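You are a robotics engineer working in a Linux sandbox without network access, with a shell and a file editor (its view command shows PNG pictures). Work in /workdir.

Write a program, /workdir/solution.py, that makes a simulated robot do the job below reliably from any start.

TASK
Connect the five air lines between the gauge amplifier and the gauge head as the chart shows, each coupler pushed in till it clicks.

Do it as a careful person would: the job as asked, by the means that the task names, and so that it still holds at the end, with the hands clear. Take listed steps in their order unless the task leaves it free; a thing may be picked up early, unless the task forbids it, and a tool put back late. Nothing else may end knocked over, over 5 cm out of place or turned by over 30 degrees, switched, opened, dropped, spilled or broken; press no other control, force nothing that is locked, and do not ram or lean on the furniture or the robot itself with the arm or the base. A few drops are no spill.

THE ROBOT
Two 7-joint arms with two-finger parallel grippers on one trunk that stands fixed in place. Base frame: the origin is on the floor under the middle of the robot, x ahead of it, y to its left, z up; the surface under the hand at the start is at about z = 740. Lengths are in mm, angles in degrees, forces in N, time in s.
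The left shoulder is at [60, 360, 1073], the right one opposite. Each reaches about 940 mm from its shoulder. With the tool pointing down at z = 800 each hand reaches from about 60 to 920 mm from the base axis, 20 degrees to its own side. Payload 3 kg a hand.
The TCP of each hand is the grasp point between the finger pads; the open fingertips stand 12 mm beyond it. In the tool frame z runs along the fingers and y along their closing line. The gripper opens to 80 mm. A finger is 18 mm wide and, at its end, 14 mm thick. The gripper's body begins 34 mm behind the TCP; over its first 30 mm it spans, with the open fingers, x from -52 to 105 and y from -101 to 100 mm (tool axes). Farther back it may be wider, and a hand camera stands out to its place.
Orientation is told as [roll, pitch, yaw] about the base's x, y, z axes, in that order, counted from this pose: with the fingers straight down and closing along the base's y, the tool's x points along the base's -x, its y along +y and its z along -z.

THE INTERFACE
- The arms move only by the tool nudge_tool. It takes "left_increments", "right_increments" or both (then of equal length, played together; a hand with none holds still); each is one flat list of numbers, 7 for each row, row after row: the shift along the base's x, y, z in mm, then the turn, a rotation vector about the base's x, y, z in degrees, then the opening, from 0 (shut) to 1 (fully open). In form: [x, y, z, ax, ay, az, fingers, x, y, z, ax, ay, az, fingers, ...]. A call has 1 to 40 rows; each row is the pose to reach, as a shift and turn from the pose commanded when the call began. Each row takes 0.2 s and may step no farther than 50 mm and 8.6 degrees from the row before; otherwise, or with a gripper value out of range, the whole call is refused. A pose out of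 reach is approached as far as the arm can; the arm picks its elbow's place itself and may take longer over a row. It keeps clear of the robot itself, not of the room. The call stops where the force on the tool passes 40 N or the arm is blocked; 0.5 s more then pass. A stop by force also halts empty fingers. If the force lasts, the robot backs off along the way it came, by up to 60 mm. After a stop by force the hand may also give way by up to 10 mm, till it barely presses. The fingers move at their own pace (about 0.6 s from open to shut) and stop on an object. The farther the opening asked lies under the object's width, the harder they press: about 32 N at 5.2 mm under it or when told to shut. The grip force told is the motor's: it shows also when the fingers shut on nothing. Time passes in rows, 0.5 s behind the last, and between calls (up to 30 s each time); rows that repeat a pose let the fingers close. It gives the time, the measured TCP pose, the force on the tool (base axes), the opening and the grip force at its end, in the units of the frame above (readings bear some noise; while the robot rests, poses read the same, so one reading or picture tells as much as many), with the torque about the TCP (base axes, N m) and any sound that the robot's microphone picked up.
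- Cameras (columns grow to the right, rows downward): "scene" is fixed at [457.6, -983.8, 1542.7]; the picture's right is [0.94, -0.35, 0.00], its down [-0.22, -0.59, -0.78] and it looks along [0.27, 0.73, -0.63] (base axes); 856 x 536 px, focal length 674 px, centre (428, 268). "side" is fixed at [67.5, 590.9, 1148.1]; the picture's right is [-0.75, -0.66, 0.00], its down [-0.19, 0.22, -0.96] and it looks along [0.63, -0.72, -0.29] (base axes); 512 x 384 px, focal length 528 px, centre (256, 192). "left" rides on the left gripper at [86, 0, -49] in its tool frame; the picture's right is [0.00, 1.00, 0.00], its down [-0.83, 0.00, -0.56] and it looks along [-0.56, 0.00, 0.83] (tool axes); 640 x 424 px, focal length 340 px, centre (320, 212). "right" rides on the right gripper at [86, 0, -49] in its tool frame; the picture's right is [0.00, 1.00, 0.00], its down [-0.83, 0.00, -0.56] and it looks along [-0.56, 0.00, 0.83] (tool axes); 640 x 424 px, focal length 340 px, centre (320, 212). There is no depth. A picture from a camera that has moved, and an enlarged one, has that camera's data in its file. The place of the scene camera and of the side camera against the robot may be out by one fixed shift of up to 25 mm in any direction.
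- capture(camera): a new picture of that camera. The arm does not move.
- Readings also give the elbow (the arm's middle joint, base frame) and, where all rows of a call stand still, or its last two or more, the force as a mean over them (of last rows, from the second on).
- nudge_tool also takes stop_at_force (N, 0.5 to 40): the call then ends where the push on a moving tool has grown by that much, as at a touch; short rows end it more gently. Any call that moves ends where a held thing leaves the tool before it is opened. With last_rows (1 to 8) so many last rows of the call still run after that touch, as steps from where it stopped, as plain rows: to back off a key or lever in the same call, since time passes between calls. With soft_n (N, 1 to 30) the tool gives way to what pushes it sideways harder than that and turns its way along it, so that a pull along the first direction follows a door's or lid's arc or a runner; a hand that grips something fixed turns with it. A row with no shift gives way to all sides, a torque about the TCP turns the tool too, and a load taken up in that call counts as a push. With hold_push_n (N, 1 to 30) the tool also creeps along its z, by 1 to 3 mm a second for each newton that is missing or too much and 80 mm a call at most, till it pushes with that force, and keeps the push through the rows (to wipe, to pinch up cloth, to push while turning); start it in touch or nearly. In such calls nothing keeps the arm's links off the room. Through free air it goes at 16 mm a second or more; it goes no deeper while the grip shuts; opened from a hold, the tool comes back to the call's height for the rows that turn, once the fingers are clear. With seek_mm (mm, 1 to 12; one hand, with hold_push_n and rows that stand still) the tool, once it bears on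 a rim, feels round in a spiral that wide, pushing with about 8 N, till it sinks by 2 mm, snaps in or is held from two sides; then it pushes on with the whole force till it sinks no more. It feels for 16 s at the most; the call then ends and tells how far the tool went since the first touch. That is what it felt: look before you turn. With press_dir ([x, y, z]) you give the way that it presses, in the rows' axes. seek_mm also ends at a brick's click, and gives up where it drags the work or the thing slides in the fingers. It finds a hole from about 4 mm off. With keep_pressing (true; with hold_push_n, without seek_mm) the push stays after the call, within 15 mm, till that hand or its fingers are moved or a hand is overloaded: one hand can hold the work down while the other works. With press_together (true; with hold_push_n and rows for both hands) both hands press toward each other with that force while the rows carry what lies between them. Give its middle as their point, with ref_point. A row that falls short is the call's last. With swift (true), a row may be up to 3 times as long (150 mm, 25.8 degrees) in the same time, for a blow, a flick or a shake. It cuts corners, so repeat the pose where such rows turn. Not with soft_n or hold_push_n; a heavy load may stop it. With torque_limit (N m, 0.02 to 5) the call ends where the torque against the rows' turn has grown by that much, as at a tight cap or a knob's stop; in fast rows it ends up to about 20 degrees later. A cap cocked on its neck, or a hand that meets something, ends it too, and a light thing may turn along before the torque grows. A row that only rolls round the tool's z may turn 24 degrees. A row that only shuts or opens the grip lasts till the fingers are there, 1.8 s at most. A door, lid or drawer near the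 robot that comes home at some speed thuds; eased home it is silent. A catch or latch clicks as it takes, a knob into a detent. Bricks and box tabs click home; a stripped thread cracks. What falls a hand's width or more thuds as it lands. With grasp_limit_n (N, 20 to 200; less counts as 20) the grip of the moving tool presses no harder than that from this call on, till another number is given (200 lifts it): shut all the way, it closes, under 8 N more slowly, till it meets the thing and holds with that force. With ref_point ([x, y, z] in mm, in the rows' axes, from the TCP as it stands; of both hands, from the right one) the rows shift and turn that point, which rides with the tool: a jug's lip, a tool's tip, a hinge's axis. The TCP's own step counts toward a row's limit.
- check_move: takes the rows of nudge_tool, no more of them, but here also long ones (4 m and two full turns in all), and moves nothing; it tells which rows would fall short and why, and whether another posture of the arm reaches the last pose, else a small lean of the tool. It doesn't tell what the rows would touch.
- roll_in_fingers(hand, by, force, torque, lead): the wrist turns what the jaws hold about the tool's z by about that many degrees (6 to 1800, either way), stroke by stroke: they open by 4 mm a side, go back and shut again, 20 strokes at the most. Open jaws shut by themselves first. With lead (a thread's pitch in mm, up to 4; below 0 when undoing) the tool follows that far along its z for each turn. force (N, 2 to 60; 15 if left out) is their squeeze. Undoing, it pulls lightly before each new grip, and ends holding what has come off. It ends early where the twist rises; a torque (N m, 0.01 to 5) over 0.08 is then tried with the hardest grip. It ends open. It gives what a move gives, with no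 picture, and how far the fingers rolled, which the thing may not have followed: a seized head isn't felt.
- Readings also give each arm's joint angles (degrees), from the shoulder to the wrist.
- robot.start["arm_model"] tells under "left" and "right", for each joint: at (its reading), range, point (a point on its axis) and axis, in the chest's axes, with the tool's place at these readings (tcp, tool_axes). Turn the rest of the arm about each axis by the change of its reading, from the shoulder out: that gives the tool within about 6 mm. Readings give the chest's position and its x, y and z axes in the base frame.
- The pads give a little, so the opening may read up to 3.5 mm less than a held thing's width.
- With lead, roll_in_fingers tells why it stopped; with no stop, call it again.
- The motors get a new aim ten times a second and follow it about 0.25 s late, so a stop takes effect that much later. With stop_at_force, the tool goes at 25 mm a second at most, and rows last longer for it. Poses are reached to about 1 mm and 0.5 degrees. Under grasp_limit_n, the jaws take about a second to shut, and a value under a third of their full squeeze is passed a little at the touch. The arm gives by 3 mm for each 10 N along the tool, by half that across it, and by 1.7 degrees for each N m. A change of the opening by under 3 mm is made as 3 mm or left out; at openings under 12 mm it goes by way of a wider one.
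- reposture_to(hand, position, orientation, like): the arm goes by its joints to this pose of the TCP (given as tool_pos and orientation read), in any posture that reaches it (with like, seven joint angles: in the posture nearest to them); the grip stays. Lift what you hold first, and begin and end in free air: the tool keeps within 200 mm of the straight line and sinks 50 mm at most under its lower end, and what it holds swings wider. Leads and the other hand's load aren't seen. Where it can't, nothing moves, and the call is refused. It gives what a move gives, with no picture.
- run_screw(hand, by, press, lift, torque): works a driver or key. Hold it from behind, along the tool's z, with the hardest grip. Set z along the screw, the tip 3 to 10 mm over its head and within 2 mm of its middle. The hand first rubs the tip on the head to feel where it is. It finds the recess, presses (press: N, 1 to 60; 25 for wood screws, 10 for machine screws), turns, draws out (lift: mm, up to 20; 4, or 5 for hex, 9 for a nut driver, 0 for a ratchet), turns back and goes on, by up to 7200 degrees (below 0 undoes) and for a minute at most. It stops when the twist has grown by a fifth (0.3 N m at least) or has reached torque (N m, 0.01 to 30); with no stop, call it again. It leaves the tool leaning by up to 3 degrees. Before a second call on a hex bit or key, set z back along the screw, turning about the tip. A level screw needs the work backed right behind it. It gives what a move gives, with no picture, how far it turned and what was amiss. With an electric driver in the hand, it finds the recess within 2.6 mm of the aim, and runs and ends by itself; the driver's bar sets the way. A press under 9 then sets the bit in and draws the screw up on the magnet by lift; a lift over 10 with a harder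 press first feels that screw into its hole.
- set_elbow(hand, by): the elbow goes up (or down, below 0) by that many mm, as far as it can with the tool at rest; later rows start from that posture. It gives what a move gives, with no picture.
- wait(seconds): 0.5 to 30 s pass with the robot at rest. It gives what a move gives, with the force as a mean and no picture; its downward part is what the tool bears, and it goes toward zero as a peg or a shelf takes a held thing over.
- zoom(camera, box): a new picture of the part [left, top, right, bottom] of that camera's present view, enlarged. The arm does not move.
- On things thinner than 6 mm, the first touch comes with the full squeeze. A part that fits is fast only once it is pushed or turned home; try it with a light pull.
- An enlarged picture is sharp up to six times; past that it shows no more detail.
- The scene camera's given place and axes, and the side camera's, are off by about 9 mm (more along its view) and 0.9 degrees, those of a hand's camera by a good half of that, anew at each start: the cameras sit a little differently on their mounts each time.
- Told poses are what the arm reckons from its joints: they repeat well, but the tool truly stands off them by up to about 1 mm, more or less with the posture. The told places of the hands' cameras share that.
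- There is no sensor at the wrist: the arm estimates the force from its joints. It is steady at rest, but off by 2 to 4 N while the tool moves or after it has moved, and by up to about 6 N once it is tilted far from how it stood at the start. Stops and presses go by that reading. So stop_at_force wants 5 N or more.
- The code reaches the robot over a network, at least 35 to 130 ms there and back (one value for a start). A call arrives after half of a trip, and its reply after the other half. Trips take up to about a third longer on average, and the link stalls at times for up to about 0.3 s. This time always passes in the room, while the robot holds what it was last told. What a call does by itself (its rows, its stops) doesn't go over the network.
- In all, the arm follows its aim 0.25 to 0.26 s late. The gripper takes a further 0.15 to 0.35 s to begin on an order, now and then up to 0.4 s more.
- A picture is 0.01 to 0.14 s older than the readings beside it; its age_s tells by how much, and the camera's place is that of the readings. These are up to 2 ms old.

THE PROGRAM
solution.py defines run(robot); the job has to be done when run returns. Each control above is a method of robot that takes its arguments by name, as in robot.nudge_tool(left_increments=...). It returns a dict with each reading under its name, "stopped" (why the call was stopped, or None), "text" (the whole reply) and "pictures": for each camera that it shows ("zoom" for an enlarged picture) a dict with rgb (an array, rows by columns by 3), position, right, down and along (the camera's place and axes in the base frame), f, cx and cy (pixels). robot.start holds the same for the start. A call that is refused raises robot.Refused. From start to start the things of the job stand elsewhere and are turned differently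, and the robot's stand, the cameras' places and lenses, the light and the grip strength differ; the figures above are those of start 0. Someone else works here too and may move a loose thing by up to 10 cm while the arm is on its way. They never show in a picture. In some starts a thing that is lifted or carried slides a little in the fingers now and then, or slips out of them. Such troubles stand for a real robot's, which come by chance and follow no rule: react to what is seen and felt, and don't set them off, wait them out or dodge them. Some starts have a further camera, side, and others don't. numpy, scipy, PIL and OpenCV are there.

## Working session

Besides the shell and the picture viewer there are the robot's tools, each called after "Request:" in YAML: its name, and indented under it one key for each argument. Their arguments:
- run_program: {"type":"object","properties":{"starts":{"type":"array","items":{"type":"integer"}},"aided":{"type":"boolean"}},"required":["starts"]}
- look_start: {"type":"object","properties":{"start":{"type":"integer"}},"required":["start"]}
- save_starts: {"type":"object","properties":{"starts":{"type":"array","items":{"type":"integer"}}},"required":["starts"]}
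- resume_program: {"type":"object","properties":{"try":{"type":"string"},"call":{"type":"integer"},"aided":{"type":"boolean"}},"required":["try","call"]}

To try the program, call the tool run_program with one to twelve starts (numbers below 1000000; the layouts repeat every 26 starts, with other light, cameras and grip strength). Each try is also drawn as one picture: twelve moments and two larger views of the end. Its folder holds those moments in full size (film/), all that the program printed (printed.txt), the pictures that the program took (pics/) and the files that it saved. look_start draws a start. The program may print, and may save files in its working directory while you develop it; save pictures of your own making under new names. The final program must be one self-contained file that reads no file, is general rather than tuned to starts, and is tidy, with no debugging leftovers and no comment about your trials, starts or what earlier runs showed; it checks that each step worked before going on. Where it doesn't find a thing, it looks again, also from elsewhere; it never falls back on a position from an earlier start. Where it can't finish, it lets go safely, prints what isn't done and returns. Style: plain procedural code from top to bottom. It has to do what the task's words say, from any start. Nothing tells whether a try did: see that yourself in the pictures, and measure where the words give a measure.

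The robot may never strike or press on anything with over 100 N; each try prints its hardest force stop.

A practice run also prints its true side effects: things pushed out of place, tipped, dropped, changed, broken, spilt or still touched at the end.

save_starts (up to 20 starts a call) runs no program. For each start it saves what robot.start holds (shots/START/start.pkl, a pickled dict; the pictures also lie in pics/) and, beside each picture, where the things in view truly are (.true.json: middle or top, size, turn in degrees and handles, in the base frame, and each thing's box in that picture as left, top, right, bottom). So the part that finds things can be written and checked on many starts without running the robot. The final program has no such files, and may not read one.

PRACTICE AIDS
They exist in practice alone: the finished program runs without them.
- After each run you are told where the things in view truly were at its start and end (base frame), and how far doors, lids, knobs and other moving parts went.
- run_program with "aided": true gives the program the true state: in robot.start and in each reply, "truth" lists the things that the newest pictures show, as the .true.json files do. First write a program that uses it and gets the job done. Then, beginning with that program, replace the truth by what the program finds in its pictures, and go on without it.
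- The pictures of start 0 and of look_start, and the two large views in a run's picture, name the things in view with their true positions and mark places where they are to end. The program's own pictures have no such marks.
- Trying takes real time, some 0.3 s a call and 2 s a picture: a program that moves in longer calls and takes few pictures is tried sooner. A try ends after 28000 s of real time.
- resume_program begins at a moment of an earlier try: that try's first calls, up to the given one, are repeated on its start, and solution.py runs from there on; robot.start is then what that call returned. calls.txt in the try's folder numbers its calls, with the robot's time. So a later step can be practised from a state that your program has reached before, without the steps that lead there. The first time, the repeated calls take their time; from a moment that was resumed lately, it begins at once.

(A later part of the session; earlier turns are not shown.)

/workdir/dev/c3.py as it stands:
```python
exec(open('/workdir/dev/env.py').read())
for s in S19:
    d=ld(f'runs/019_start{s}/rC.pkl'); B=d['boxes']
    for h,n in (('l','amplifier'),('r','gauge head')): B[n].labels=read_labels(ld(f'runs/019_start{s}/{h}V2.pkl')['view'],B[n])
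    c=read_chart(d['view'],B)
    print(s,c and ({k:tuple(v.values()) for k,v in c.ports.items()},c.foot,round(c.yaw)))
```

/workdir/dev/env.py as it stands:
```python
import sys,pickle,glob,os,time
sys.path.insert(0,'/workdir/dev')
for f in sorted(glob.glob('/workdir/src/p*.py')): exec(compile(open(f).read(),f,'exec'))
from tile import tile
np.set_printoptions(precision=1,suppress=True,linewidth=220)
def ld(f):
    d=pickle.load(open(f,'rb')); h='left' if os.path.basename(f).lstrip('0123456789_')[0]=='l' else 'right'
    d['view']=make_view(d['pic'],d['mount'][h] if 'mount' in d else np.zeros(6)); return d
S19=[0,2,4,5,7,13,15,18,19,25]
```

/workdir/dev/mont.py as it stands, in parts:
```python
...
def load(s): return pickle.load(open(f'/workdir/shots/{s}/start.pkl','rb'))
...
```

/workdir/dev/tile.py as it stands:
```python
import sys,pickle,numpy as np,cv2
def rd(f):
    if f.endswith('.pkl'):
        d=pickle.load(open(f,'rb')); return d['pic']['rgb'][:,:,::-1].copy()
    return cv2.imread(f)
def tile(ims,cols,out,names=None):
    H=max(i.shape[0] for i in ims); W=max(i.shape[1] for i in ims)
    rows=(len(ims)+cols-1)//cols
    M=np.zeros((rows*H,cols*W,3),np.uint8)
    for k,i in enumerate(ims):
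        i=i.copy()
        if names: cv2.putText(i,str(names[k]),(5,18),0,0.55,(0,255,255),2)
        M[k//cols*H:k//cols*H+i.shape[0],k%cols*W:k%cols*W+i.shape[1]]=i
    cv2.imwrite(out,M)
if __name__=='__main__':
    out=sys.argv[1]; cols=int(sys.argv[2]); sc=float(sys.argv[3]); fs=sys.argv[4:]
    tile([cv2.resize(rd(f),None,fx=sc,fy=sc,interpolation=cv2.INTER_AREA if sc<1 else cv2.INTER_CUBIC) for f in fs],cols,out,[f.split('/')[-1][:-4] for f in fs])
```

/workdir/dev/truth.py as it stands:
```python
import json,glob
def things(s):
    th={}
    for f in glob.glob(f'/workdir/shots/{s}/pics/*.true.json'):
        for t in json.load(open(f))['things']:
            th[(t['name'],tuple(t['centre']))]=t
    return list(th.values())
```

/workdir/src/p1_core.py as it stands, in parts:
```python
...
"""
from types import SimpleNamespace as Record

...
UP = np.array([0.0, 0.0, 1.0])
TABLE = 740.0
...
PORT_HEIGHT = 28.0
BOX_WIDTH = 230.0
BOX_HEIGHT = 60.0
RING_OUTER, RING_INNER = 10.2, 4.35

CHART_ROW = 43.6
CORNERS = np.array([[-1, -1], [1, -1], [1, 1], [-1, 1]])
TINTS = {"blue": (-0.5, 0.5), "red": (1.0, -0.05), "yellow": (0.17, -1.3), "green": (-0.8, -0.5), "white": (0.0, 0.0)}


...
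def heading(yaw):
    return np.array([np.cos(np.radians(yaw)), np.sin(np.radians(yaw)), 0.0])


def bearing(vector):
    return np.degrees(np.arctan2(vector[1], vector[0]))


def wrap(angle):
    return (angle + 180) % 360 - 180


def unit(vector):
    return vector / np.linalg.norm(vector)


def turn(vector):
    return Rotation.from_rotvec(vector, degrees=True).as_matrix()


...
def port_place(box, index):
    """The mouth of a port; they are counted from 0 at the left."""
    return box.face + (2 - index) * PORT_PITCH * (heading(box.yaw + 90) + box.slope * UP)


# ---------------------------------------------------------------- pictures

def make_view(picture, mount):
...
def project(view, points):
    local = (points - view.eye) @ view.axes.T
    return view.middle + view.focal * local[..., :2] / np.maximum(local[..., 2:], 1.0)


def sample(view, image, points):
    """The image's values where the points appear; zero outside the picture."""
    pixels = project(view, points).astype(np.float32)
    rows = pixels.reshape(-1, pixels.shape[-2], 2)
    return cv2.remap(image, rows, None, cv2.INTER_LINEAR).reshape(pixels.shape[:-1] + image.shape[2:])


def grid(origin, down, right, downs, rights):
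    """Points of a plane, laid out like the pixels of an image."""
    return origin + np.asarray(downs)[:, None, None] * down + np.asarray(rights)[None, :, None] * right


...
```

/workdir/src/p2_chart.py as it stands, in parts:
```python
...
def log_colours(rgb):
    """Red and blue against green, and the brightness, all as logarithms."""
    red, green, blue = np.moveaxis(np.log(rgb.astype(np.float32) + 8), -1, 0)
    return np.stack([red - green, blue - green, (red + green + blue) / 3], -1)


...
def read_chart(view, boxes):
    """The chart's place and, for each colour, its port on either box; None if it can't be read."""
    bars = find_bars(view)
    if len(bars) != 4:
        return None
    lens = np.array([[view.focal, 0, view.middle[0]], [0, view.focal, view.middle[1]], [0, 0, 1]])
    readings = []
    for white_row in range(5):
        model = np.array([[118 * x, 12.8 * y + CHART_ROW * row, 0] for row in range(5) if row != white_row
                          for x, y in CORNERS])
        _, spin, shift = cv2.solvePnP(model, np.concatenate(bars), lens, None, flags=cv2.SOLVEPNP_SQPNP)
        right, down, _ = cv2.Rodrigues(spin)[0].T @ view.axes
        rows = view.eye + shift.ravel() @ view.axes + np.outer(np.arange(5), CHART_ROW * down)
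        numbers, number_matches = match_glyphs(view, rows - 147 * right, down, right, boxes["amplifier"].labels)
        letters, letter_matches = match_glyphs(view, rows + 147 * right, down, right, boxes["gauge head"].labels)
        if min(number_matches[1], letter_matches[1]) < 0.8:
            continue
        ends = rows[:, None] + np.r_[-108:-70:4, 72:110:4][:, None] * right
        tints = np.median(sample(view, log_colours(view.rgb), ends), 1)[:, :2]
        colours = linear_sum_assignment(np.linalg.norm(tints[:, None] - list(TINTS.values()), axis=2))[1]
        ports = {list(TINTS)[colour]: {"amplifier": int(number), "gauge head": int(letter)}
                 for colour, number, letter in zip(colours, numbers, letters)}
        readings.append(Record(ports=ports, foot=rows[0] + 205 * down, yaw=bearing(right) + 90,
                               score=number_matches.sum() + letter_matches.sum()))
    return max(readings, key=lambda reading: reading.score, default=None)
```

View /workdir/dev/v/c1.png

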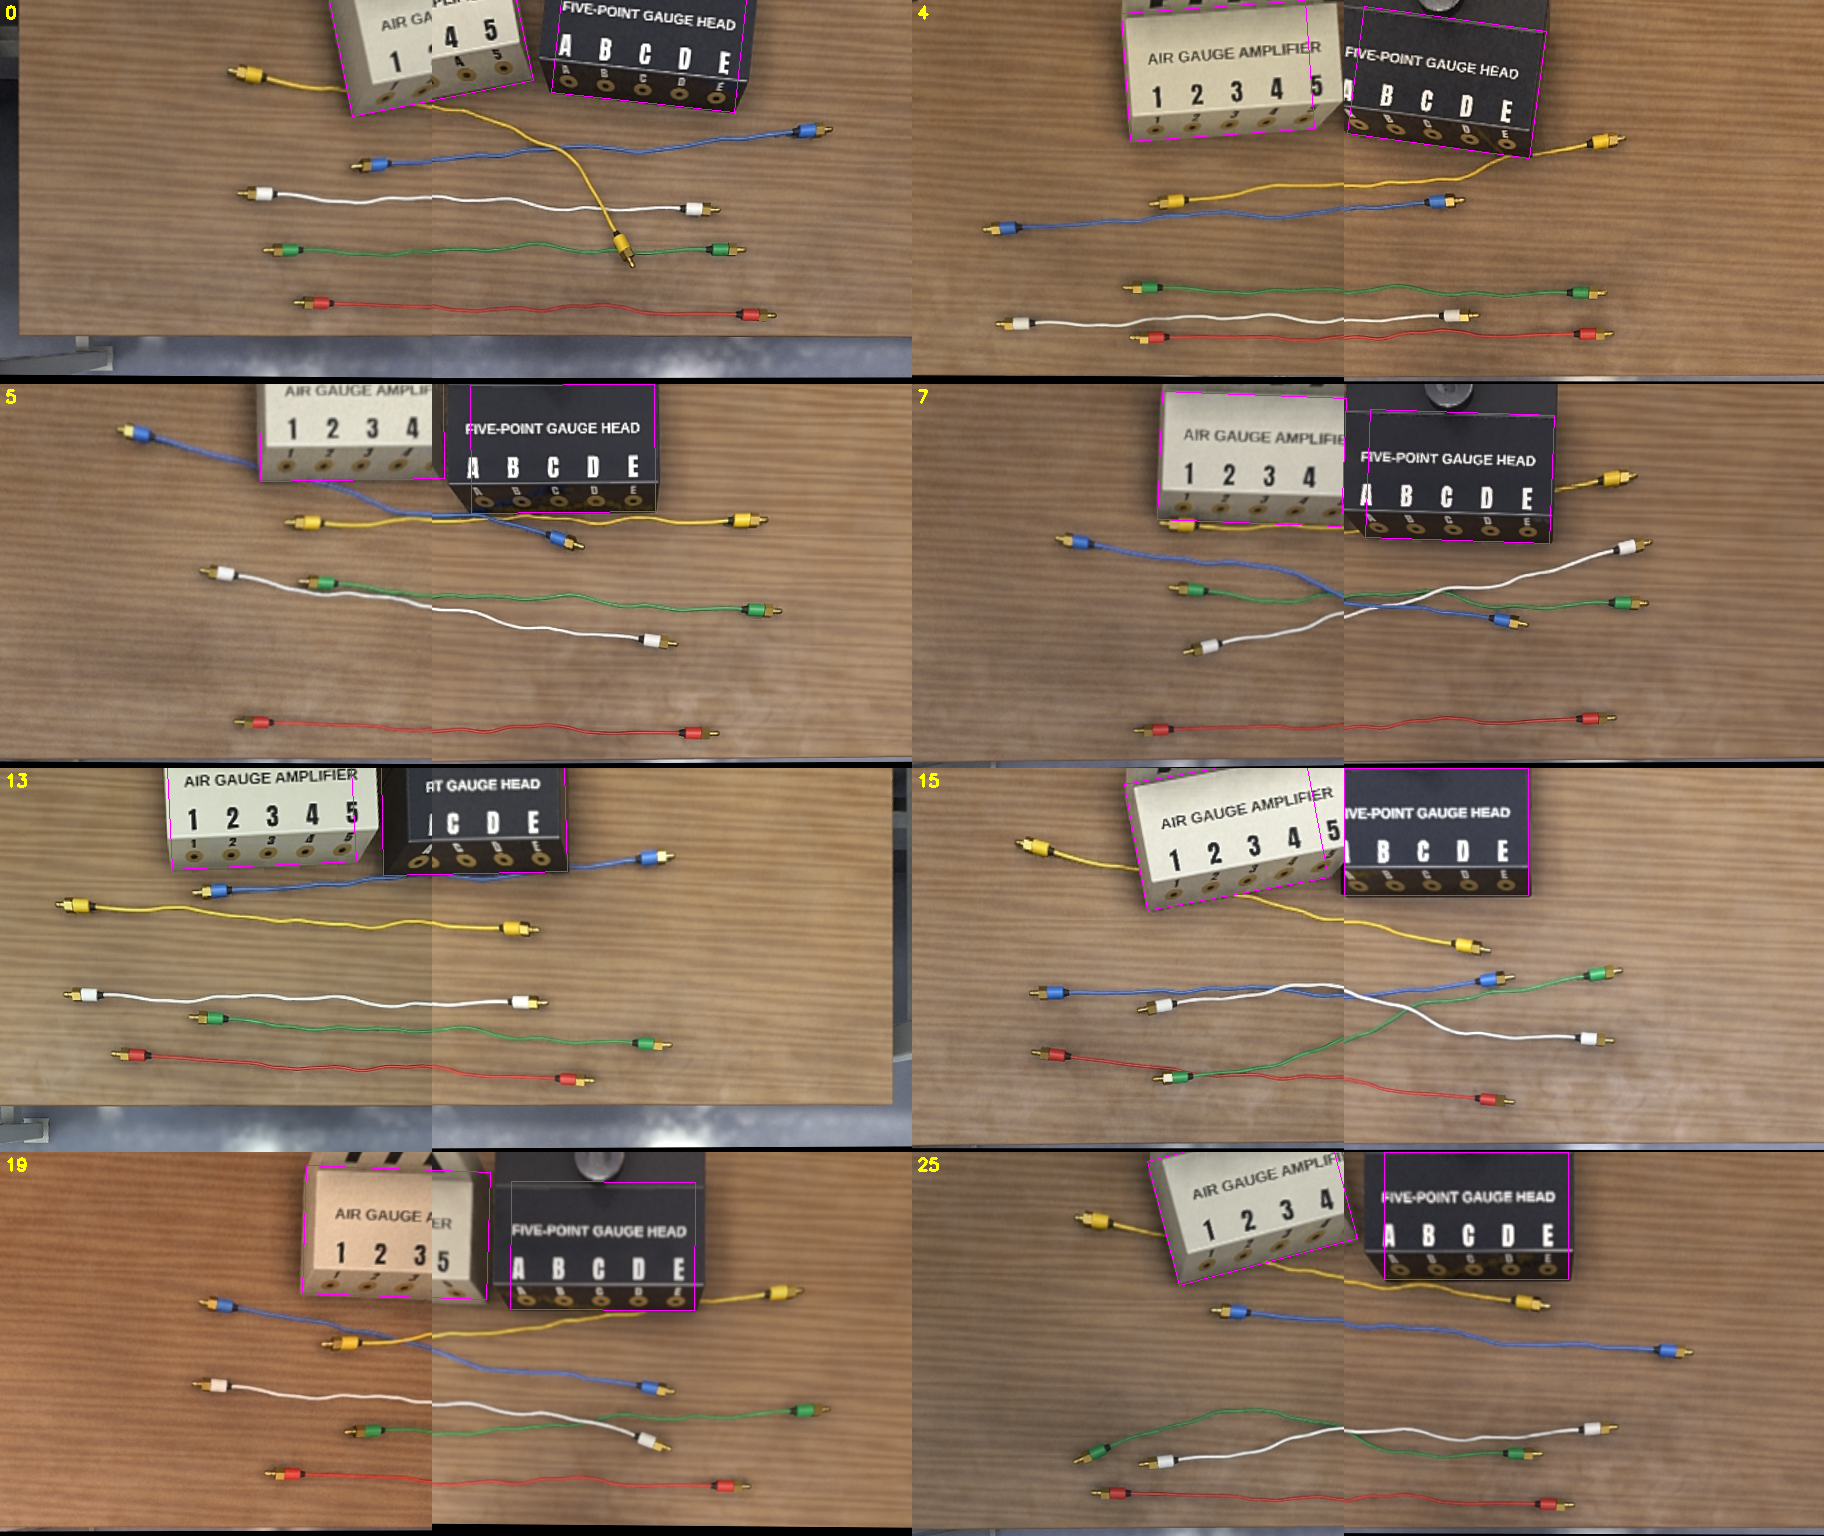

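```bash
cd /workdir && cat > dev/k1.py <<'E'
exec(open('/workdir/dev/env.py').read())
ims=[]
for s in S19:
    row=[]
    for h in 'lr':
        d=ld(f'runs/019_start{s}/{h}L.pkl'); v=d['view']
        for t in d['truth']:
            if 'coupler' in t['name']:
                c=np.array(t['centre']); 
                o=[np.array(q['centre']) for q in d['truth'] if q['name']==t['name'] and q is not t]
                if (o and (c[1]>o[0][1])!=(h=='l')): continue
                a=heading(t['yaw']-90)
                if (a[1]>0)!=(h=='l'): a=-a
                row.append(sample(v,v.rgb,grid(c,np.cross(a,UP),a,np.arange(-16,16,.4),np.arange(-36,36,.4)))[...,::-1])
    ims+=row[:10]+[np.zeros((80,180,3),np.uint8)]*(10-len(row))
tile(ims,10,'dev/v/c1.png')
E
python3 dev/k1.py
```

```text
(no output)
```

View /workdir/dev/v/c1.png

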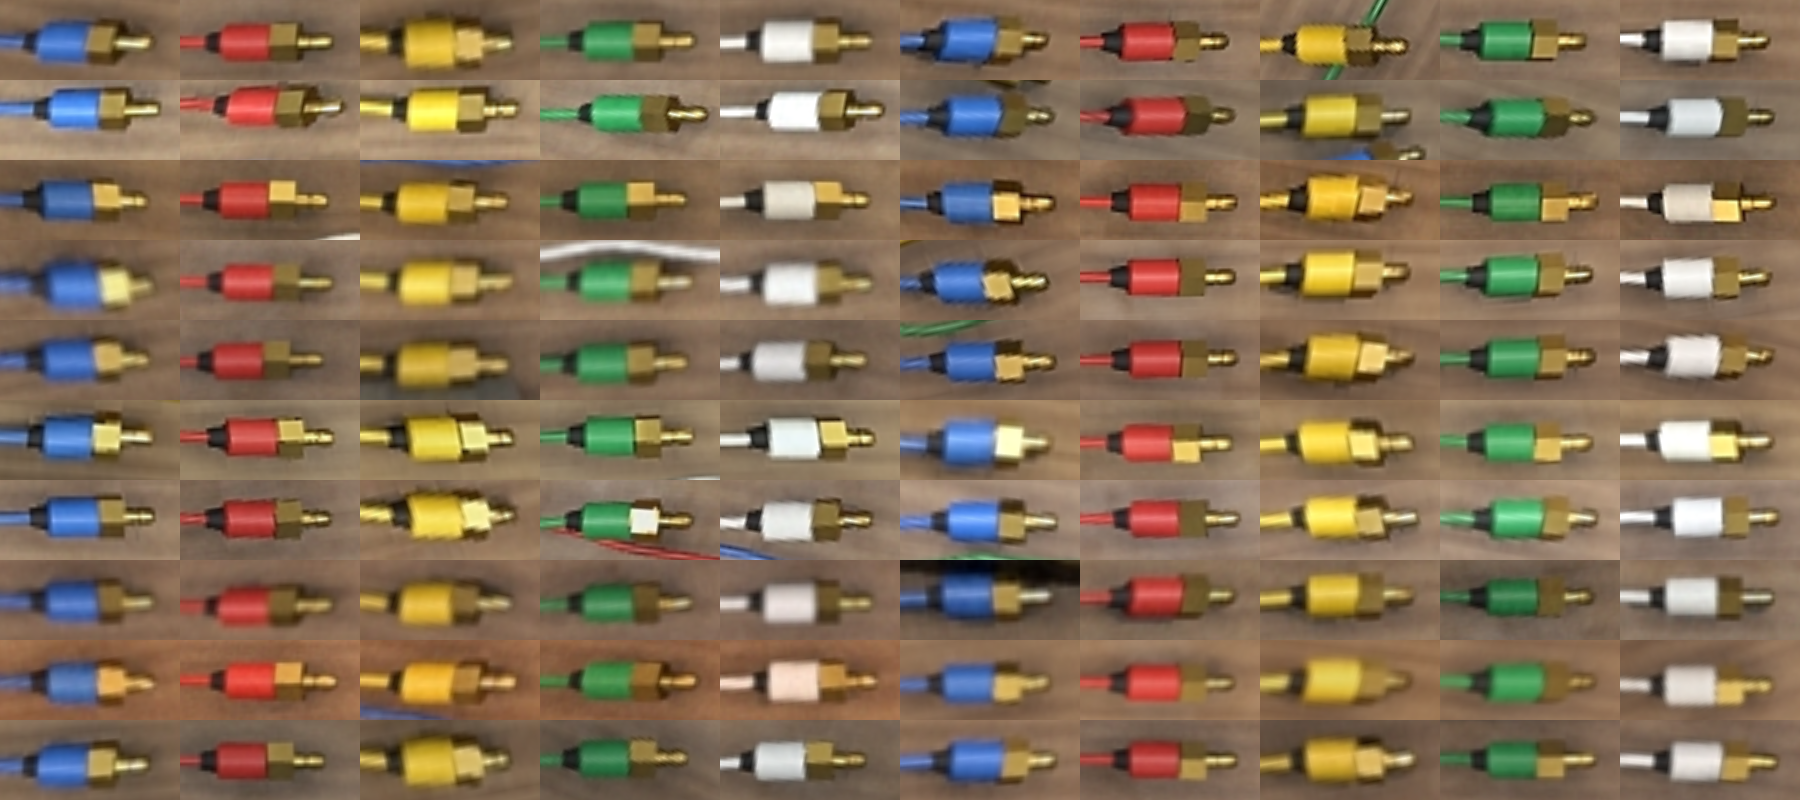

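```bash
cd /workdir && cat > dev/k2.py <<'E'
exec(open('/workdir/dev/env.py').read())
np.set_printoptions(precision=2)
R={}
for s in S19:
    for h in 'lr':
        d=ld(f'runs/019_start{s}/{h}L.pkl'); v=d['view']
        L=log_colours(cv2.GaussianBlur(v.rgb,(0,0),0.7))
        T=np.median(sample(v,L,grid(np.array([0,0,740.]),heading(0),heading(90),np.arange(450,700,5),v.eye[1]+np.arange(-200,200,5))).reshape(-1,3),0)
        R.setdefault('table',[]).append(T)
        for t in d['truth']:
            if 'coupler' in t['name']:
                c=np.array(t['centre']); 
                o=[np.array(q['centre']) for q in d['truth'] if q['name']==t['name'] and q is not t]
                if (o and (c[1]>o[0][1])!=(h=='l')): continue
                a=heading(t['yaw']-90)
                if (a[1]>0)!=(h=='l'): a=-a
                f=lambda t0,t1,r: np.median(sample(v,L,grid(c,np.cross(a,UP),a,np.linspace(-r,r,5),np.linspace(t0,t1,5))).reshape(-1,3),0)-T
                n=t['name'].split()[0]
                R.setdefault(n,[]).append(f(-14,-2,5)); R.setdefault('boot',[]).append(f(-23,-20,2)); R.setdefault('hex',[]).append(f(5,10,5)); R.setdefault('nip',[]).append(f(15,23,1.5))
                R.setdefault('hose'+n,[]).append(f(-34,-28,.5));R.setdefault('flank',[]).append(f(-14,-2,25))
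for k,x in R.items(): print(k.ljust(10),*np.percentile(x,[0,10,50,90,100],axis=0).T)
E
python3 dev/k2.py
```

```text
table      [0.13 0.14 0.19 0.24 0.33] [-0.32 -0.28 -0.2  -0.17 -0.15] [4.7  4.71 4.78 4.95 5.02]
blue       [-0.66 -0.64 -0.58 -0.54 -0.52] [0.51 0.63 0.67 0.69 0.7 ] [-0.03 -0.    0.03  0.07  0.11]
boot       [-0.7  -0.35 -0.14  0.13  0.59] [-0.64 -0.3   0.14  0.37  0.6 ] [-1.   -0.87 -0.73 -0.26  0.61]
hex        [-0.17 -0.08 -0.01  0.02  0.17] [-0.46 -0.41 -0.38 -0.31  0.08] [-0.62 -0.35 -0.04  0.33  0.54]
nip        [-0.1  -0.09 -0.05  0.01  0.07] [-0.43 -0.3  -0.23 -0.13 -0.02] [-0.66 -0.29  0.03  0.19  0.28]
hoseblue   [-0.39 -0.38 -0.34 -0.27 -0.05] [0.08 0.46 0.52 0.57 0.63] [-0.19 -0.09 -0.    0.04  0.15]
flank      [-0.08 -0.02 -0.    0.02  0.04] [-0.21 -0.05  0.01  0.03  0.35] [-0.26 -0.15 -0.03  0.04  0.11]
red        [0.64 0.68 0.77 0.83 0.85] [0.05 0.09 0.11 0.13 0.14] [-0.36 -0.31 -0.19 -0.11 -0.1 ]
hosered    [0.03 0.43 0.54 0.57 0.63] [-0.04  0.06  0.09  0.12  0.13] [-0.32 -0.24 -0.13 -0.09 -0.05]
yellow     [-0.1  -0.07 -0.03 -0.   -0.  ] [-0.97 -0.91 -0.83 -0.69 -0.6 ] [0.04 0.14 0.18 0.25 0.29]
hoseyellow [-0.12 -0.09 -0.04 -0.01  0.04] [-0.5  -0.49 -0.46 -0.38 -0.15] [-0.1  -0.01  0.21  0.25  0.31]
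green      [-0.99 -0.94 -0.87 -0.81 -0.79] [-0.32 -0.3  -0.28 -0.26 -0.25] [-0.39 -0.29 -0.2  -0.1  -0.09]
hosegreen  [-0.65 -0.62 -0.54 -0.47 -0.35] [-0.22 -0.2  -0.18 -0.16 -0.15] [-0.37 -0.27 -0.14 -0.07 -0.05]
white      [-0.21 -0.19 -0.18 -0.16 -0.14] [0.15 0.16 0.17 0.21 0.23] [0.53 0.56 0.62 0.7  0.72]
hosewhite  [-0.19 -0.18 -0.15 -0.14 -0.04] [0.05 0.14 0.16 0.2  0.22] [-0.05  0.29  0.49  0.63  0.65]
```

```bash
cd /workdir && python3 - <<'E'
s=open('/workdir/src/p1_core.py').read()
s=s.replace('''TINTS = {"blue": (-0.5, 0.5), "red": (1.0, -0.05), "yellow": (0.17, -1.3), "green": (-0.8, -0.5), "white": (0.0, 0.0)}
''','''
# The sleeves' colours as log_colours gives them, less the table's.
COLOURS = {"blue": (-0.58, 0.67, 0.03), "red": (0.77, 0.11, -0.19), "yellow": (-0.03, -0.83, 0.18),
           "green": (-0.87, -0.28, -0.2), "white": (-0.18, 0.17, 0.62)}
LYING_HEIGHT = TABLE + 7.5
''').replace('''BOX_HEIGHT = 60.0
''','''BOX_HEIGHT = 60.0
# Each box's blocks: from and to how far behind its face, half their width, their height.
BOX_BLOCKS = {"amplifier": [(0, 150, 115, 60), (105, 150, 115, 160)],
              "gauge head": [(0, 170, 115, 60), (110, 162, 26, 112)]}
''').replace('''# ---------------------------------------------------------------- pictures
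''','''def frame(yaw):
    """Level axes, as columns: along a heading, to its left and up."""
    return turn(yaw * UP)


def blocks_of(box):
    """Solid blocks (origin, axes, lowest corner, highest corner) that make up a box."""
    foot = box.face - PORT_HEIGHT * UP
    return [(foot, frame(box.yaw), np.array([near, -half, -10.0]), np.array([far, half, height]))
            for near, far, half, height in BOX_BLOCKS[box.name]]


# ---------------------------------------------------------------- pictures
''')
open('/workdir/src/p1_core.py','w').write(s)
s=open('/workdir/src/p2_chart.py').read()
s=s.replace('''        tints = np.median(sample(view, log_colours(view.rgb), ends), 1)[:, :2]
        colours = linear_sum_assignment(np.linalg.norm(tints[:, None] - list(TINTS.values()), axis=2))[1]
        ports = {list(TINTS)[colour]''','''        tints = np.median(sample(view, log_colours(view.rgb), ends), 1)
        tints += COLOURS["white"] - tints[white_row]
        colours = linear_sum_assignment(np.linalg.norm((tints[:, None] - list(COLOURS.values()))[..., :2], axis=2))[1]
        ports = {list(COLOURS)[colour]''')
open('/workdir/src/p2_chart.py','w').write(s)
E
cat > src/p3_coupler.py <<'E'


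# ---------------------------------------------------------------- couplers and hoses
# A coupler's own axes are: toward its tip, to its left, up. From its middle, the nipple
# reaches from 12 to 25, the hex from 2 to 12, the sleeve from -18 to 2, the boot from -25 to -18.

def open_table(view, boxes):
    """The pixels in which neither a box nor the hand's own fingers hide the table."""
    visible = np.ones(view.rgb.shape[:2], np.uint8)
    visible[int(view.middle[1] + 0.29 * view.focal):] = 0
    for box in boxes.values():
        for origin, axes, low, high in blocks_of(box):
            corners = origin + np.array(list(product(*zip(np.maximum(low, [0, -999, 0]), high)))) @ axes.T
            cv2.fillConvexPoly(visible, cv2.convexHull(project(view, corners).clip(-9999, 9999).astype(np.int32)), 0)
    return visible


def find_colours(view, boxes):
    """Adds to a view its colours against the table's, and each line colour's share in each pixel."""
    colours = log_colours(cv2.GaussianBlur(view.rgb, (0, 0), 0.7))
    view.open = open_table(view, boxes)
    places = grid(TABLE * UP, heading(0), heading(90), np.arange(440, 800, 6), view.eye[1] + np.arange(-220, 220, 6))
    seen = sample(view, view.open, places) > 0
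    view.colours = colours - np.median(sample(view, colours, places)[seen] if seen.any() else colours[0], 0)
    view.shares = {}
    for name, colour in COLOURS.items():
        weights = np.float32([1, 1, 1 if name == "white" else 0.4])
        wanted, shown = np.float32(colour) * weights, view.colours * weights
        along = shown @ wanted / (wanted @ wanted)
        aside = np.linalg.norm(shown - along[..., None] * wanted, axis=2) / np.linalg.norm(wanted)
        view.shares[name] = np.clip(along - aside, 0, 1)
    return view


def coupler_likeness(view, colour, centres, axes):
    """How much the picture looks like a coupler of a colour at each pose, up to about 1."""
    def part(image, alongs, sides, height):
        own = np.array([[along, side, height] for along in alongs for side in sides])
        return sample(view, image, centres[:, None] + own @ axes.transpose(0, 2, 1))

    share = view.shares[colour]
    sleeve = part(share, (-15, -10, -5, -1), (-4.5, 0, 4.5), 4).mean(1)
    flanks = part(share, (-21, -14, -8, -2), (-12, 12), 0).mean(1)
    boot = part(view.colours, (-23, -21), (-1.5, 1.5), 2).mean(1)
    brass = part(view.colours, (5, 9), (-4, 0, 4), 4).mean(1) + part(view.colours, (15, 19, 23), (0,), 1).mean(1)
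    dark = np.clip(-boot[:, 2] / 0.7 + np.minimum(boot[:, 1], 0), 0, 1.2)
    golden = np.clip((-brass[:, 1] - abs(brass[:, 0])) / 0.5, 0, 1.2)
    hose = part(share, (-29, -33), (0,), 0).mean(1)
    return (sleeve - 0.6 * flanks) * (0.5 * dark + 0.3 * golden + 0.2 * hose)


def find_couplers(view, colour):
    """The couplers of a colour that lie on the table in a picture, the clearest first."""
    step = 2.0
    places = grid(LYING_HEIGHT * UP, heading(0), heading(90), np.arange(380, 960, step), np.arange(-760, 760, step))
    blobs = cv2.GaussianBlur(sample(view, view.shares[colour] * view.open, places), (0, 0), 4.5 / step)
    tops = np.argwhere((blobs == cv2.dilate(blobs, np.ones((9, 9)))) & (blobs > 0.45))
    trials = np.array(list(product(np.arange(0, 360, 7.5), np.arange(2, 13, 1.5), np.arange(-4.5, 5, 1.5))))
    axes = frame(trials[:, :1])
    shifts = axes[:, :, 0] * trials[:, 1:2] + axes[:, :, 1] * trials[:, 2:]
    found = []
    for row, column in sorted(tops, key=lambda at: -blobs[tuple(at)])[:25]:
        likeness = coupler_likeness(view, colour, places[row, column] + shifts, axes)
        best = likeness.argmax()
        found.append(Record(colour=colour, centre=places[row, column] + shifts[best], axes=axes[best],
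                            likeness=likeness[best]))
    return sorted((one for one in found if one.likeness > 0.45), key=lambda one: -one.likeness)


def outline(coupler, eye, in_hand):
    """The coupler's edges that show from an eye: points in its own axes, with a way across each edge."""
    sight = unit(eye - coupler.centre) @ coupler.axes
    tipward = np.array([1.0, 0.0, 0.0])
    side = unit(np.cross(tipward, sight))
    top = np.cross(side, tipward)

    def flank(first, last, sign):
        along, radius = np.linspace(first, last, 6).T
        return np.outer(along, tipward) + sign * np.outer(radius, side), np.tile(side, (6, 1))

    def arc(along, radius, first, last):
        angles = np.radians(np.linspace(first, last, 6))[:, None]
        spokes = np.cos(angles) * top + np.sin(angles) * side
        across = np.cross(np.cross(spokes, tipward), sight)
        return along * tipward + radius * spokes, across / np.linalg.norm(across, axis=1, keepdims=True)

    edges = []
    for sign in (-1, 1):
        edges += [arc(2, 7.5, 5 * sign, 50 * sign), flank((-24, 3.5), (-20, 4.5), sign),
                  arc(-18, 5.0 if sight[0] < 0.1 else 7.0, 5 * sign, 40 * sign)]
        if in_hand:
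            edges += [arc(-18, 5.0, 45 * sign, 90 * sign), arc(-25, 3.2, 100 * sign, 135 * sign),
                      arc(-17, 7.5, 95 * sign, 125 * sign)]
        else:
            edges += [flank((-16, 7.5), (-9, 7.5), sign), flank((-7, 7.5), (1, 7.5), sign),
                      flank((3, 7.7), (11, 7.7), sign), flank((14, 3.0), (23, 3.0), sign)]
    return np.array(edges).transpose(1, 0, 2, 3)


def fit_coupler(coupler, views, spread, in_hand=False):
    """The pose near a guess whose outline best meets the pictures' edges.

    The spread tells how far the guess may be out: along its three axes, in tilt and in yaw.
    """
    def poses(trials):
        turns = turn(np.insert(trials[:, 3:], 0, 0, axis=1))
        return coupler.centre + trials[:, :3] @ coupler.axes.T, coupler.axes @ turns

    random = np.random.default_rng(0)
    mean, scatter = np.zeros(5), np.diag(np.square(spread))
    for width in (0.9, 0.35) if in_hand else (1.4, 0.6):
        images = [cv2.GaussianBlur(log_colours(view.rgb), (0, 0),
                                   0.7 * width * view.focal / np.linalg.norm(coupler.centre - view.eye))
                  for view in views]
        for _ in range(8):
            trials = random.multivariate_normal(mean, scatter, 300)
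            centres, axes = poses(trials)
            contrast = 0
            for view, image in zip(views, images):
                points, across = outline(coupler, view.eye, in_hand)
                one, other = (sample(view, image, centres[:, None] + own.reshape(-1, 3) @ axes.transpose(0, 2, 1))
                              for own in (points + width * across, points - width * across))
                steps = (one - other).reshape(len(trials), *points.shape).mean(2)
                contrast += np.sqrt(np.linalg.norm(steps, axis=2) + 0.05).mean(1) / len(views)
            elite = trials[np.argsort(0.003 * np.square(trials / spread).sum(1) - contrast)[:30]]
            mean, scatter = elite.mean(0), np.cov(elite.T) + 0.3 * scatter
    centres, axes = poses(mean[None])
    return Record(**{**vars(coupler), "centre": centres[0], "axes": axes[0], "contrast": contrast.max()})
E
sed -i 's/^from types import/from itertools import product\nfrom types import/' src/p1_core.py
cat > dev/k3.py <<'E'
exec(open('/workdir/dev/env.py').read())
np.set_printoptions(precision=2)
good=[];bad=[];E=[];E2=[]
t0=time.time()
for s in S19:
    for h in 'lr':
        d=ld(f'runs/019_start{s}/{h}L.pkl'); v=find_colours(d['view'],d['boxes'])
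        for c in COLOURS:
            T=[t for t in d['truth'] if t['name']==c+' coupler']
            F=find_couplers(v,c)
            for f in F:
                t=min(T,key=lambda t:np.linalg.norm(f.centre-t['centre']))
                e=(f.centre-t['centre'])@f.axes; ey=(bearing(f.axes[:,0])-t['yaw'])%180-90
                if np.linalg.norm(e)<12:
                    t['f']=1; good.append(f.likeness); E.append([*e,ey])
                    g=fit_coupler(f,[v],[2,2,.3,1,5]); E2.append([*((g.centre-t['centre'])@f.axes),(bearing(g.axes[:,0])-t['yaw'])%180-90])
                    o=[q for q in T if q is not t]
                    if o and (f.centre-o[0]['centre'])@f.axes[:,0]<0: print('flip',s,h,c)
                else: bad.append((s,h,c,f.centre.round(),round(f.likeness,2)))
            for t in T:
                p=project(v,np.array(t['centre']))
                if 'f' not in t and 25<p[0]<615 and 10<p[1]<300: print('missed',s,h,c,t['centre'],p)
print(time.time()-t0,len(good),np.percentile(good,[0,2,10,50,100]),*bad,sep='\n')
for X in (E,E2): print(np.percentile(X,[0,5,50,95,100],axis=0).T)
E
python3 dev/k3.py; python3 dev/c3.py | cut -c1-100 | head -3
```

```text
missed 2 l white [584.0, 73.0, 747.0] [178.61 135.53]
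missed 5 l yellow [725.0, 141.0, 747.0] [239.98 220.52]
missed 19 l white [608.0, 254.0, 747.0] [308.68 149.16]
missed 19 r yellow [659.0, 94.0, 748.0] [572.13 176.66]
12.833585977554321
122
[0.47 0.53 0.7  0.89 1.05]
[[ -5.    -2.76  -0.     4.97   7.16]
 [ -3.81  -3.     0.2    5.1    7.5 ]
 [ -3.5    0.5    0.5    0.5    0.5 ]
 [-13.5   -6.47   0.25   5.47  10.5 ]]
[[-4.1  -2.97 -0.16  3.58  9.92]
 [-3.94 -2.4   0.14  4.73  6.06]
 [-3.51  0.39  0.5   0.55  0.63]
 [-7.71 -2.89  0.11  2.54  7.13]]
0 ({'blue': (0, 2), 'red': (1, 4), 'yellow': (2, 0), 'green': (3, 3), 'white': (4, 1)}, array([ 978.
2 None
4 ({'blue': (0, 2), 'red': (1, 4), 'yellow': (2, 0), 'green': (3, 3), 'white': (4, 1)}, array([ 953.
```

```bash
cd /workdir && cat > dev/k4.py <<'E'
exec(open('/workdir/dev/env.py').read())
np.set_printoptions(precision=2)
ims=[]
for s,h,c,p in ((5,'l','yellow',(725,141)),(19,'l','white',(608,254)),(19,'r','yellow',(659,94)),(13,'l','yellow',(725,141))):
    d=ld(f'runs/019_start{s}/{h}L.pkl'); v=find_colours(d['view'],d['boxes'])
    px=project(v,np.array([*p,747.5])).astype(int); print(v.colours[px[1],px[0]-8:px[0]+9:4])
    ims+= [v.rgb[:330,:,::-1],np.repeat((v.shares[c]*255*(0.4+0.6*v.open)).astype(np.uint8)[:330,:,None],3,2)]
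tile(ims,2,'dev/v/c1.png')
E
python3 dev/k4.py
```

```text
[[-0.07 -0.69  0.3 ]
 [-0.07 -0.7   0.29]
 [-0.05 -0.68  0.21]
 [-0.03 -0.38  0.27]
 [-0.05 -0.37  0.04]]
[[-0.24  0.25  0.7 ]
 [-0.22  0.25  0.69]
 [-0.23  0.24  0.68]
 [-0.09 -0.11  0.25]
 [-0.04 -0.4   0.1 ]]
[[-0.09 -0.49  0.2 ]
 [-0.18 -0.38  0.45]
 [-0.18 -0.38  0.45]
 [-0.16 -0.33  0.44]
 [-0.17 -0.05  0.44]]
[[ 0.01 -0.04 -0.04]
 [ 0.01 -0.04 -0.03]
 [ 0.   -0.02  0.01]
 [ 0.01 -0.01  0.02]
 [ 0.01 -0.03  0.02]]
```

View /workdir/dev/v/c1.png

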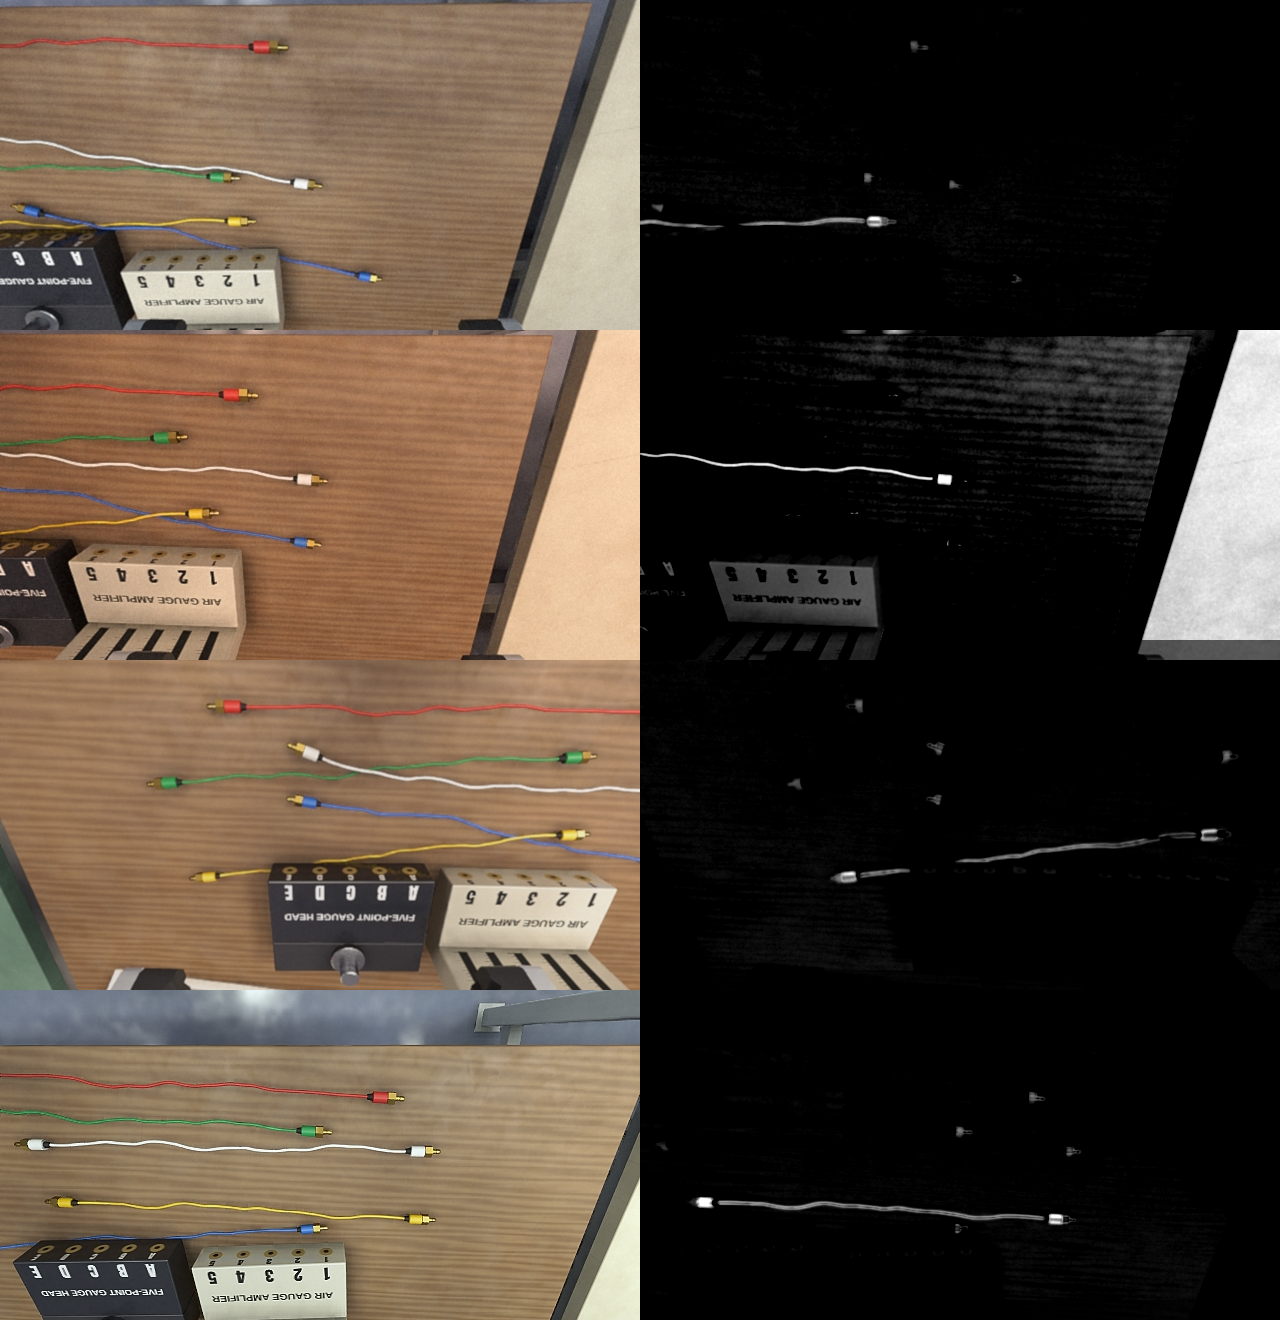

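```bash
cd /workdir && python3 - <<'E'
s=open('/workdir/src/p3_coupler.py').read()
s=s.replace('''    blobs = cv2.GaussianBlur(sample(view, view.shares[colour] * view.open, places), (0, 0), 4.5 / step)
    tops = np.argwhere((blobs == cv2.dilate(blobs, np.ones((9, 9)))) & (blobs > 0.45))
''','''    share = sample(view, view.shares[colour] * view.open, places)
    blobs = cv2.GaussianBlur(share, (0, 0), 4.5 / step) - cv2.GaussianBlur(share, (0, 0), 15 / step)
    tops = np.argwhere((blobs == cv2.dilate(blobs, np.ones((9, 9)))) & (blobs > 0.24))
''').replace("one.likeness > 0.45","one.likeness > 0.3")
open('/workdir/src/p3_coupler.py','w').write(s)
s=open('/workdir/src/p1_core.py').read()
s=s.replace("(-0.03, -0.83, 0.18)","(-0.05, -0.7, 0.22)")
open('/workdir/src/p1_core.py','w').write(s)
E
python3 dev/k3.py | head -30
cat > dev/l1.py <<'E'
exec(open('/workdir/dev/env.py').read())
from truth import things
for s in range(26):
    T=things(s); B={}
    for t in T:
        if t['name'].startswith('gauge'):
            n='amplifier' if 'ampl' in t['name'] else 'gauge head'; yaw=wrap(t['yaw']+90); yaw=(yaw+90)%180-90
            f=np.array(t['centre'])-heading(yaw)*(75 if n=='amplifier' else 85); f[2]=768; B[n]=Record(face=f,yaw=yaw,slope=0,name=n)
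    out=[]
    for t in T:
        if 'coupler' in t['name']:
            for b in B.values():
                l=(np.array(t['centre'])-b.face)@frame(b.yaw); d=np.hypot(max(-l[0],0),max(abs(l[1])-115,0))
                if d<115: out.append('%s%s(%d,%d)'%(t['name'][0],b.name[0],l[0],l[1]))
    r=[]
    for n,p in (('amplifier',4),('gauge head',0)):
        if n in B: r+=[int(np.linalg.norm((port_place(B[n],p)-22*heading(B[n].yaw)-[60,y,0])[:2])) for y in ((360,-360) if p else (-360,360))]
    pr=[int((port_place(B['amplifier'],4)-port_place(B['gauge head'],0))@heading(B[n].yaw)) for n in B] if len(B)==2 else ''
    print(s,r,pr,*out)
E
python3 dev/l1.py
```

```text
12.895457744598389
127
[0.32 0.51 0.71 0.89 1.07]
(0, 'r', 'yellow', array([ 627., -241.,  748.]), np.float32(0.39))
(2, 'l', 'white', array([ 824., -156.,  748.]), np.float32(0.4))
(2, 'l', 'white', array([863., 549., 748.]), np.float32(0.31))
(13, 'l', 'yellow', array([696., -85., 748.]), np.float32(0.39))
(18, 'r', 'yellow', array([708., 155., 748.]), np.float32(0.44))
(25, 'l', 'yellow', array([798., 250., 748.]), np.float32(0.39))
(25, 'l', 'yellow', array([ 717., -211.,  748.]), np.float32(0.36))
[[ -5.    -2.93   0.     4.     7.16]
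 [ -4.14  -3.     0.27   4.99   7.5 ]
 [ -3.5    0.5    0.5    0.5    0.5 ]
 [-17.    -6.35   0.     5.35  10.5 ]]
[[-4.02 -2.94 -0.17  3.78  9.92]
 [-4.24 -2.5   0.18  4.84  6.06]
 [-3.52  0.39  0.5   0.55  0.63]
 [-7.71 -2.89  0.02  2.69  7.13]]
0 [862, 751]  ba(-67,107)
1 [714, 760]  yg(-63,-53) gg(-109,-37)
2 [672, 846]  bg(-44,-145) yg(-22,-137)
3 [727, 729]  bg(-100,-131) yg(-40,-76)
4 [720, 766]  bg(-68,-17) yg(32,-206)
5 [791, 783]  ya(-54,62)
6 [802, 742]  ya(-43,135)
7 [728, 740]  ba(-35,217) ya(-9,89) ga(-89,74)
8 [682, 776]  yg(-52,-103) wg(-103,-118)
9 [755, 835]  rg(-93,-77) yg(-44,-73)
10 [] 
11 [744, 782]  ya(12,227) wa(-30,52)
12 [713, 762]  bg(-100,-28) yg(-17,-171)
13 [] 
14 [771, 779]  ba(-66,149)
15 [728, 773]  bg(-104,-72) yg(-65,-42)
16 [757, 836]  yg(-61,-49) wg(-52,-206)
17 [719, 769]  yg(-25,-35) gg(-108,-149)
18 [820, 810]  ya(-49,141)
19 [658, 801]  bg(-96,-68) yg(24,-225)
20 [721, 708]  bg(-29,-224) yg(-83,-130)
21 [789, 784]  yg(-32,-76) wg(-28,-183)
22 [766, 802]  ya(-53,98)
23 [725, 807] 
24 [733, 737]  bg(-101,-19) yg(-50,-92) wg(-35,-170)
25 [] 
```

```bash
cd /workdir && grep -rh -m2 "snap" runs/018_start*/printed.txt runs/018_start*/calls.txt | head -5 | cut -c1-400; cat dev/e15.py | head -70; python3 - <<'E'
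import pickle
d=pickle.load(open('/workdir/runs/019_start4/rL.pkl','rb')); print(list(d['read'])); print(d['read']['text'][:900])
E
```

```text
def run(robot):
    b=Bot(robot)
    T={}
    for h,y in (('left',200),('right',-250)):
        b.go(h,[600,y,1000],rot(0,-12,0),step=48)
        for t in robot.capture(camera=h)['truth']: T[t['name'],tuple(t['centre'])]=t
    for t in robot.capture(camera='scene')['truth']: T[t['name'],tuple(t['centre'])]=t
    T=list(T.values())
    b.go('left',[500,400,1050],rot(),step=48); b.go('right',[500,-400,1050],rot(),step=48)
    C=[t for t in T if t['name'].endswith('coupler') and t['centre'][2]<749]
    used=None
    for h,name,off,k in (('left','gauge amplifier',75.1,0),('right','gauge head',84.5,4)):
        s=1 if h=='left' else -1
        B=[t for t in T if t['name']==name]
        for y in (60,-60,160):
            if B: break
            b.go(h,[640,s*y+(100 if s>0 else -160),930],rot(0,-12,0),step=48); B=[t for t in robot.capture(camera=h)['truth'] if t['name']==name]
        if not B: print('no',name); b.go(h,[500,400*s,1050],rot(),step=48); continue
        B=B[0]; pa=B['yaw']+90; n=dirv(pa); t=dirv(pa+90)
        P=np.r_[B['centre'][:2],768]-off*n+t*(44*(2-k)-.5)
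        cs=[c for c in C if s*(c['centre'][1]+60)>0 and c['name']!=used and abs(abs(c['yaw'])-180)<20 and c['centre'][0]<P[0]-100]
        c=max(cs,key=lambda c:c['centre'][0]); used=c['name']
        a=c['yaw']-180*np.sign(c['yaw'])+90*s
        g=np.r_[c['centre'][:2],754]-11.5*dirv(a); pit=-8
        R=rot(0,pit,a); b.go(h,g+[0,0,60],R,w=28,step=48); b.go(h,g,step=15); b.go(h,g,w=0,hold=4); b.go(h,g+[0,0,80],step=30)
        R=rot(0,pit,pa); Z=np.array([0,0,6.7])
        b.go(h,P-n*70+[0,0,50],R,step=40,astep=8); b.go(h,P+Z-n*42,step=20)
        def mine(L): return min([t for t in L['truth'] if t['name']==used],key=lambda t:np.linalg.norm(t['centre']-P))
        m=mine(robot.capture(camera=h)); print(name[6:9],b.last[h+'_width'],b.last[h+'_finger_force'],m['centre'][2],m['tilt'],end=' : ')
        Z[2]+=768-m['centre'][2]
        for d in (34,30,26):
            L=b.go(h,P+Z-n*d,hold=2); F=np.array(L[h+'_contact_force'])
            print('%.0f/%.0f'%((P-L[h+'_tool_pos'])@n,-F@n),end=' ')
        for j in range(8):
            rows=[]
            for r in (.5,1,.5,0,-.5,-1,-.5,0,0): rows+=[0,0,0,*(n*r*12),0]
            L=b.last=robot.nudge_tool(**{h+'_increments':[float(v) for v in rows]},hold_push_n=12 if j<5 else 15,press_dir=[float(v) for v in n],ref_point=[0,0,-float(Z[2])])
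            F=np.array(L[h+'_contact_force'])
            print('[%.1f/%.0f t%d]%s'%((P-L[h+'_tool_pos'])@n,-F@n,mine(L)['tilt'],'*' if 'heard' in L['text'] else ''),end=' ')
            if 'heard' in L['text'] or L['stopped']: break
        sync(b,h); b.go(h,w=26,hold=4); b.go(h,P-n*50+[0,0,90],step=30)
        L=robot.capture(camera=h); print('cpl %.0f'%((P-mine(L)['centre'])@n),end=' ')
        for t in L['truth']:
            if t['name']==name: print('moved',np.array(t['centre'])-B['centre'],t['yaw']-B['yaw'],end='')
        print()
        b.go(h,[500,400*s,1050],rot(),w=80,step=48)
['stopped', 'text', 'time', 'left_tool_pos', 'left_orientation', 'left_contact_force', 'left_mean force', 'left_wrist_torque', 'left_width', 'left_finger_force', 'left_joint angles', 'left_elbow', 'right_tool_pos', 'right_orientation', 'right_contact_force', 'right_mean force', 'right_wrist_torque', 'right_width', 'right_finger_force', 'right_joint angles', 'right_elbow', "left joints allow a turn about the tool's z of", "right joints allow a turn about the tool's z of", 'chest position', 'chest axes', 'truth']
time: 31.1
left_tool_pos: [550.3, 269.8, 1159.9]
left_orientation: [-0.2, 7.7, -0.2]
left_contact_force: [0.9, -1.5, -1.0]
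left_mean force: [1.17, -1.64, -0.57]
left_wrist_torque: [0.11, 0.11, -0.06]
left_width: 79.9
left_finger_force: 0.1
left_joint angles: [-15.0, -7.1, 23.4, 111.5, 4.1, 82.7, 7.2]
left_elbow: [103.2, 337.9, 1396.0]
right_tool_pos: [549.9, -270.0, 1159.9]
right_orientation: [0.1, 8.0, -0.2]
right_contact_force: [0.4, -1.4, -1.0]
right_mean force: [-0.23, -0.89, -0.7]
right_wrist_torque: [0.3, 0.09, -0.02]
right_width: 79.9
right_finger_force: 0.1
right_joint angles: [6.5, -6.4, 3.2, 111.3, 1.8, 83.0, 9.5]
right_elbow: [106.1, -350.0, 1396.0]
left joints allow a turn about the tool's z of: [210.0, -110.0]
right joints allow a turn about the tool's z of: [110.0, -220.0]
chest position: [0.2, -0.1, 1073.0]
chest axes: [[1.0, 0.0, 0.0], [0.0, 1.0, 0.0001], [0.0, -0.0001, 1
```

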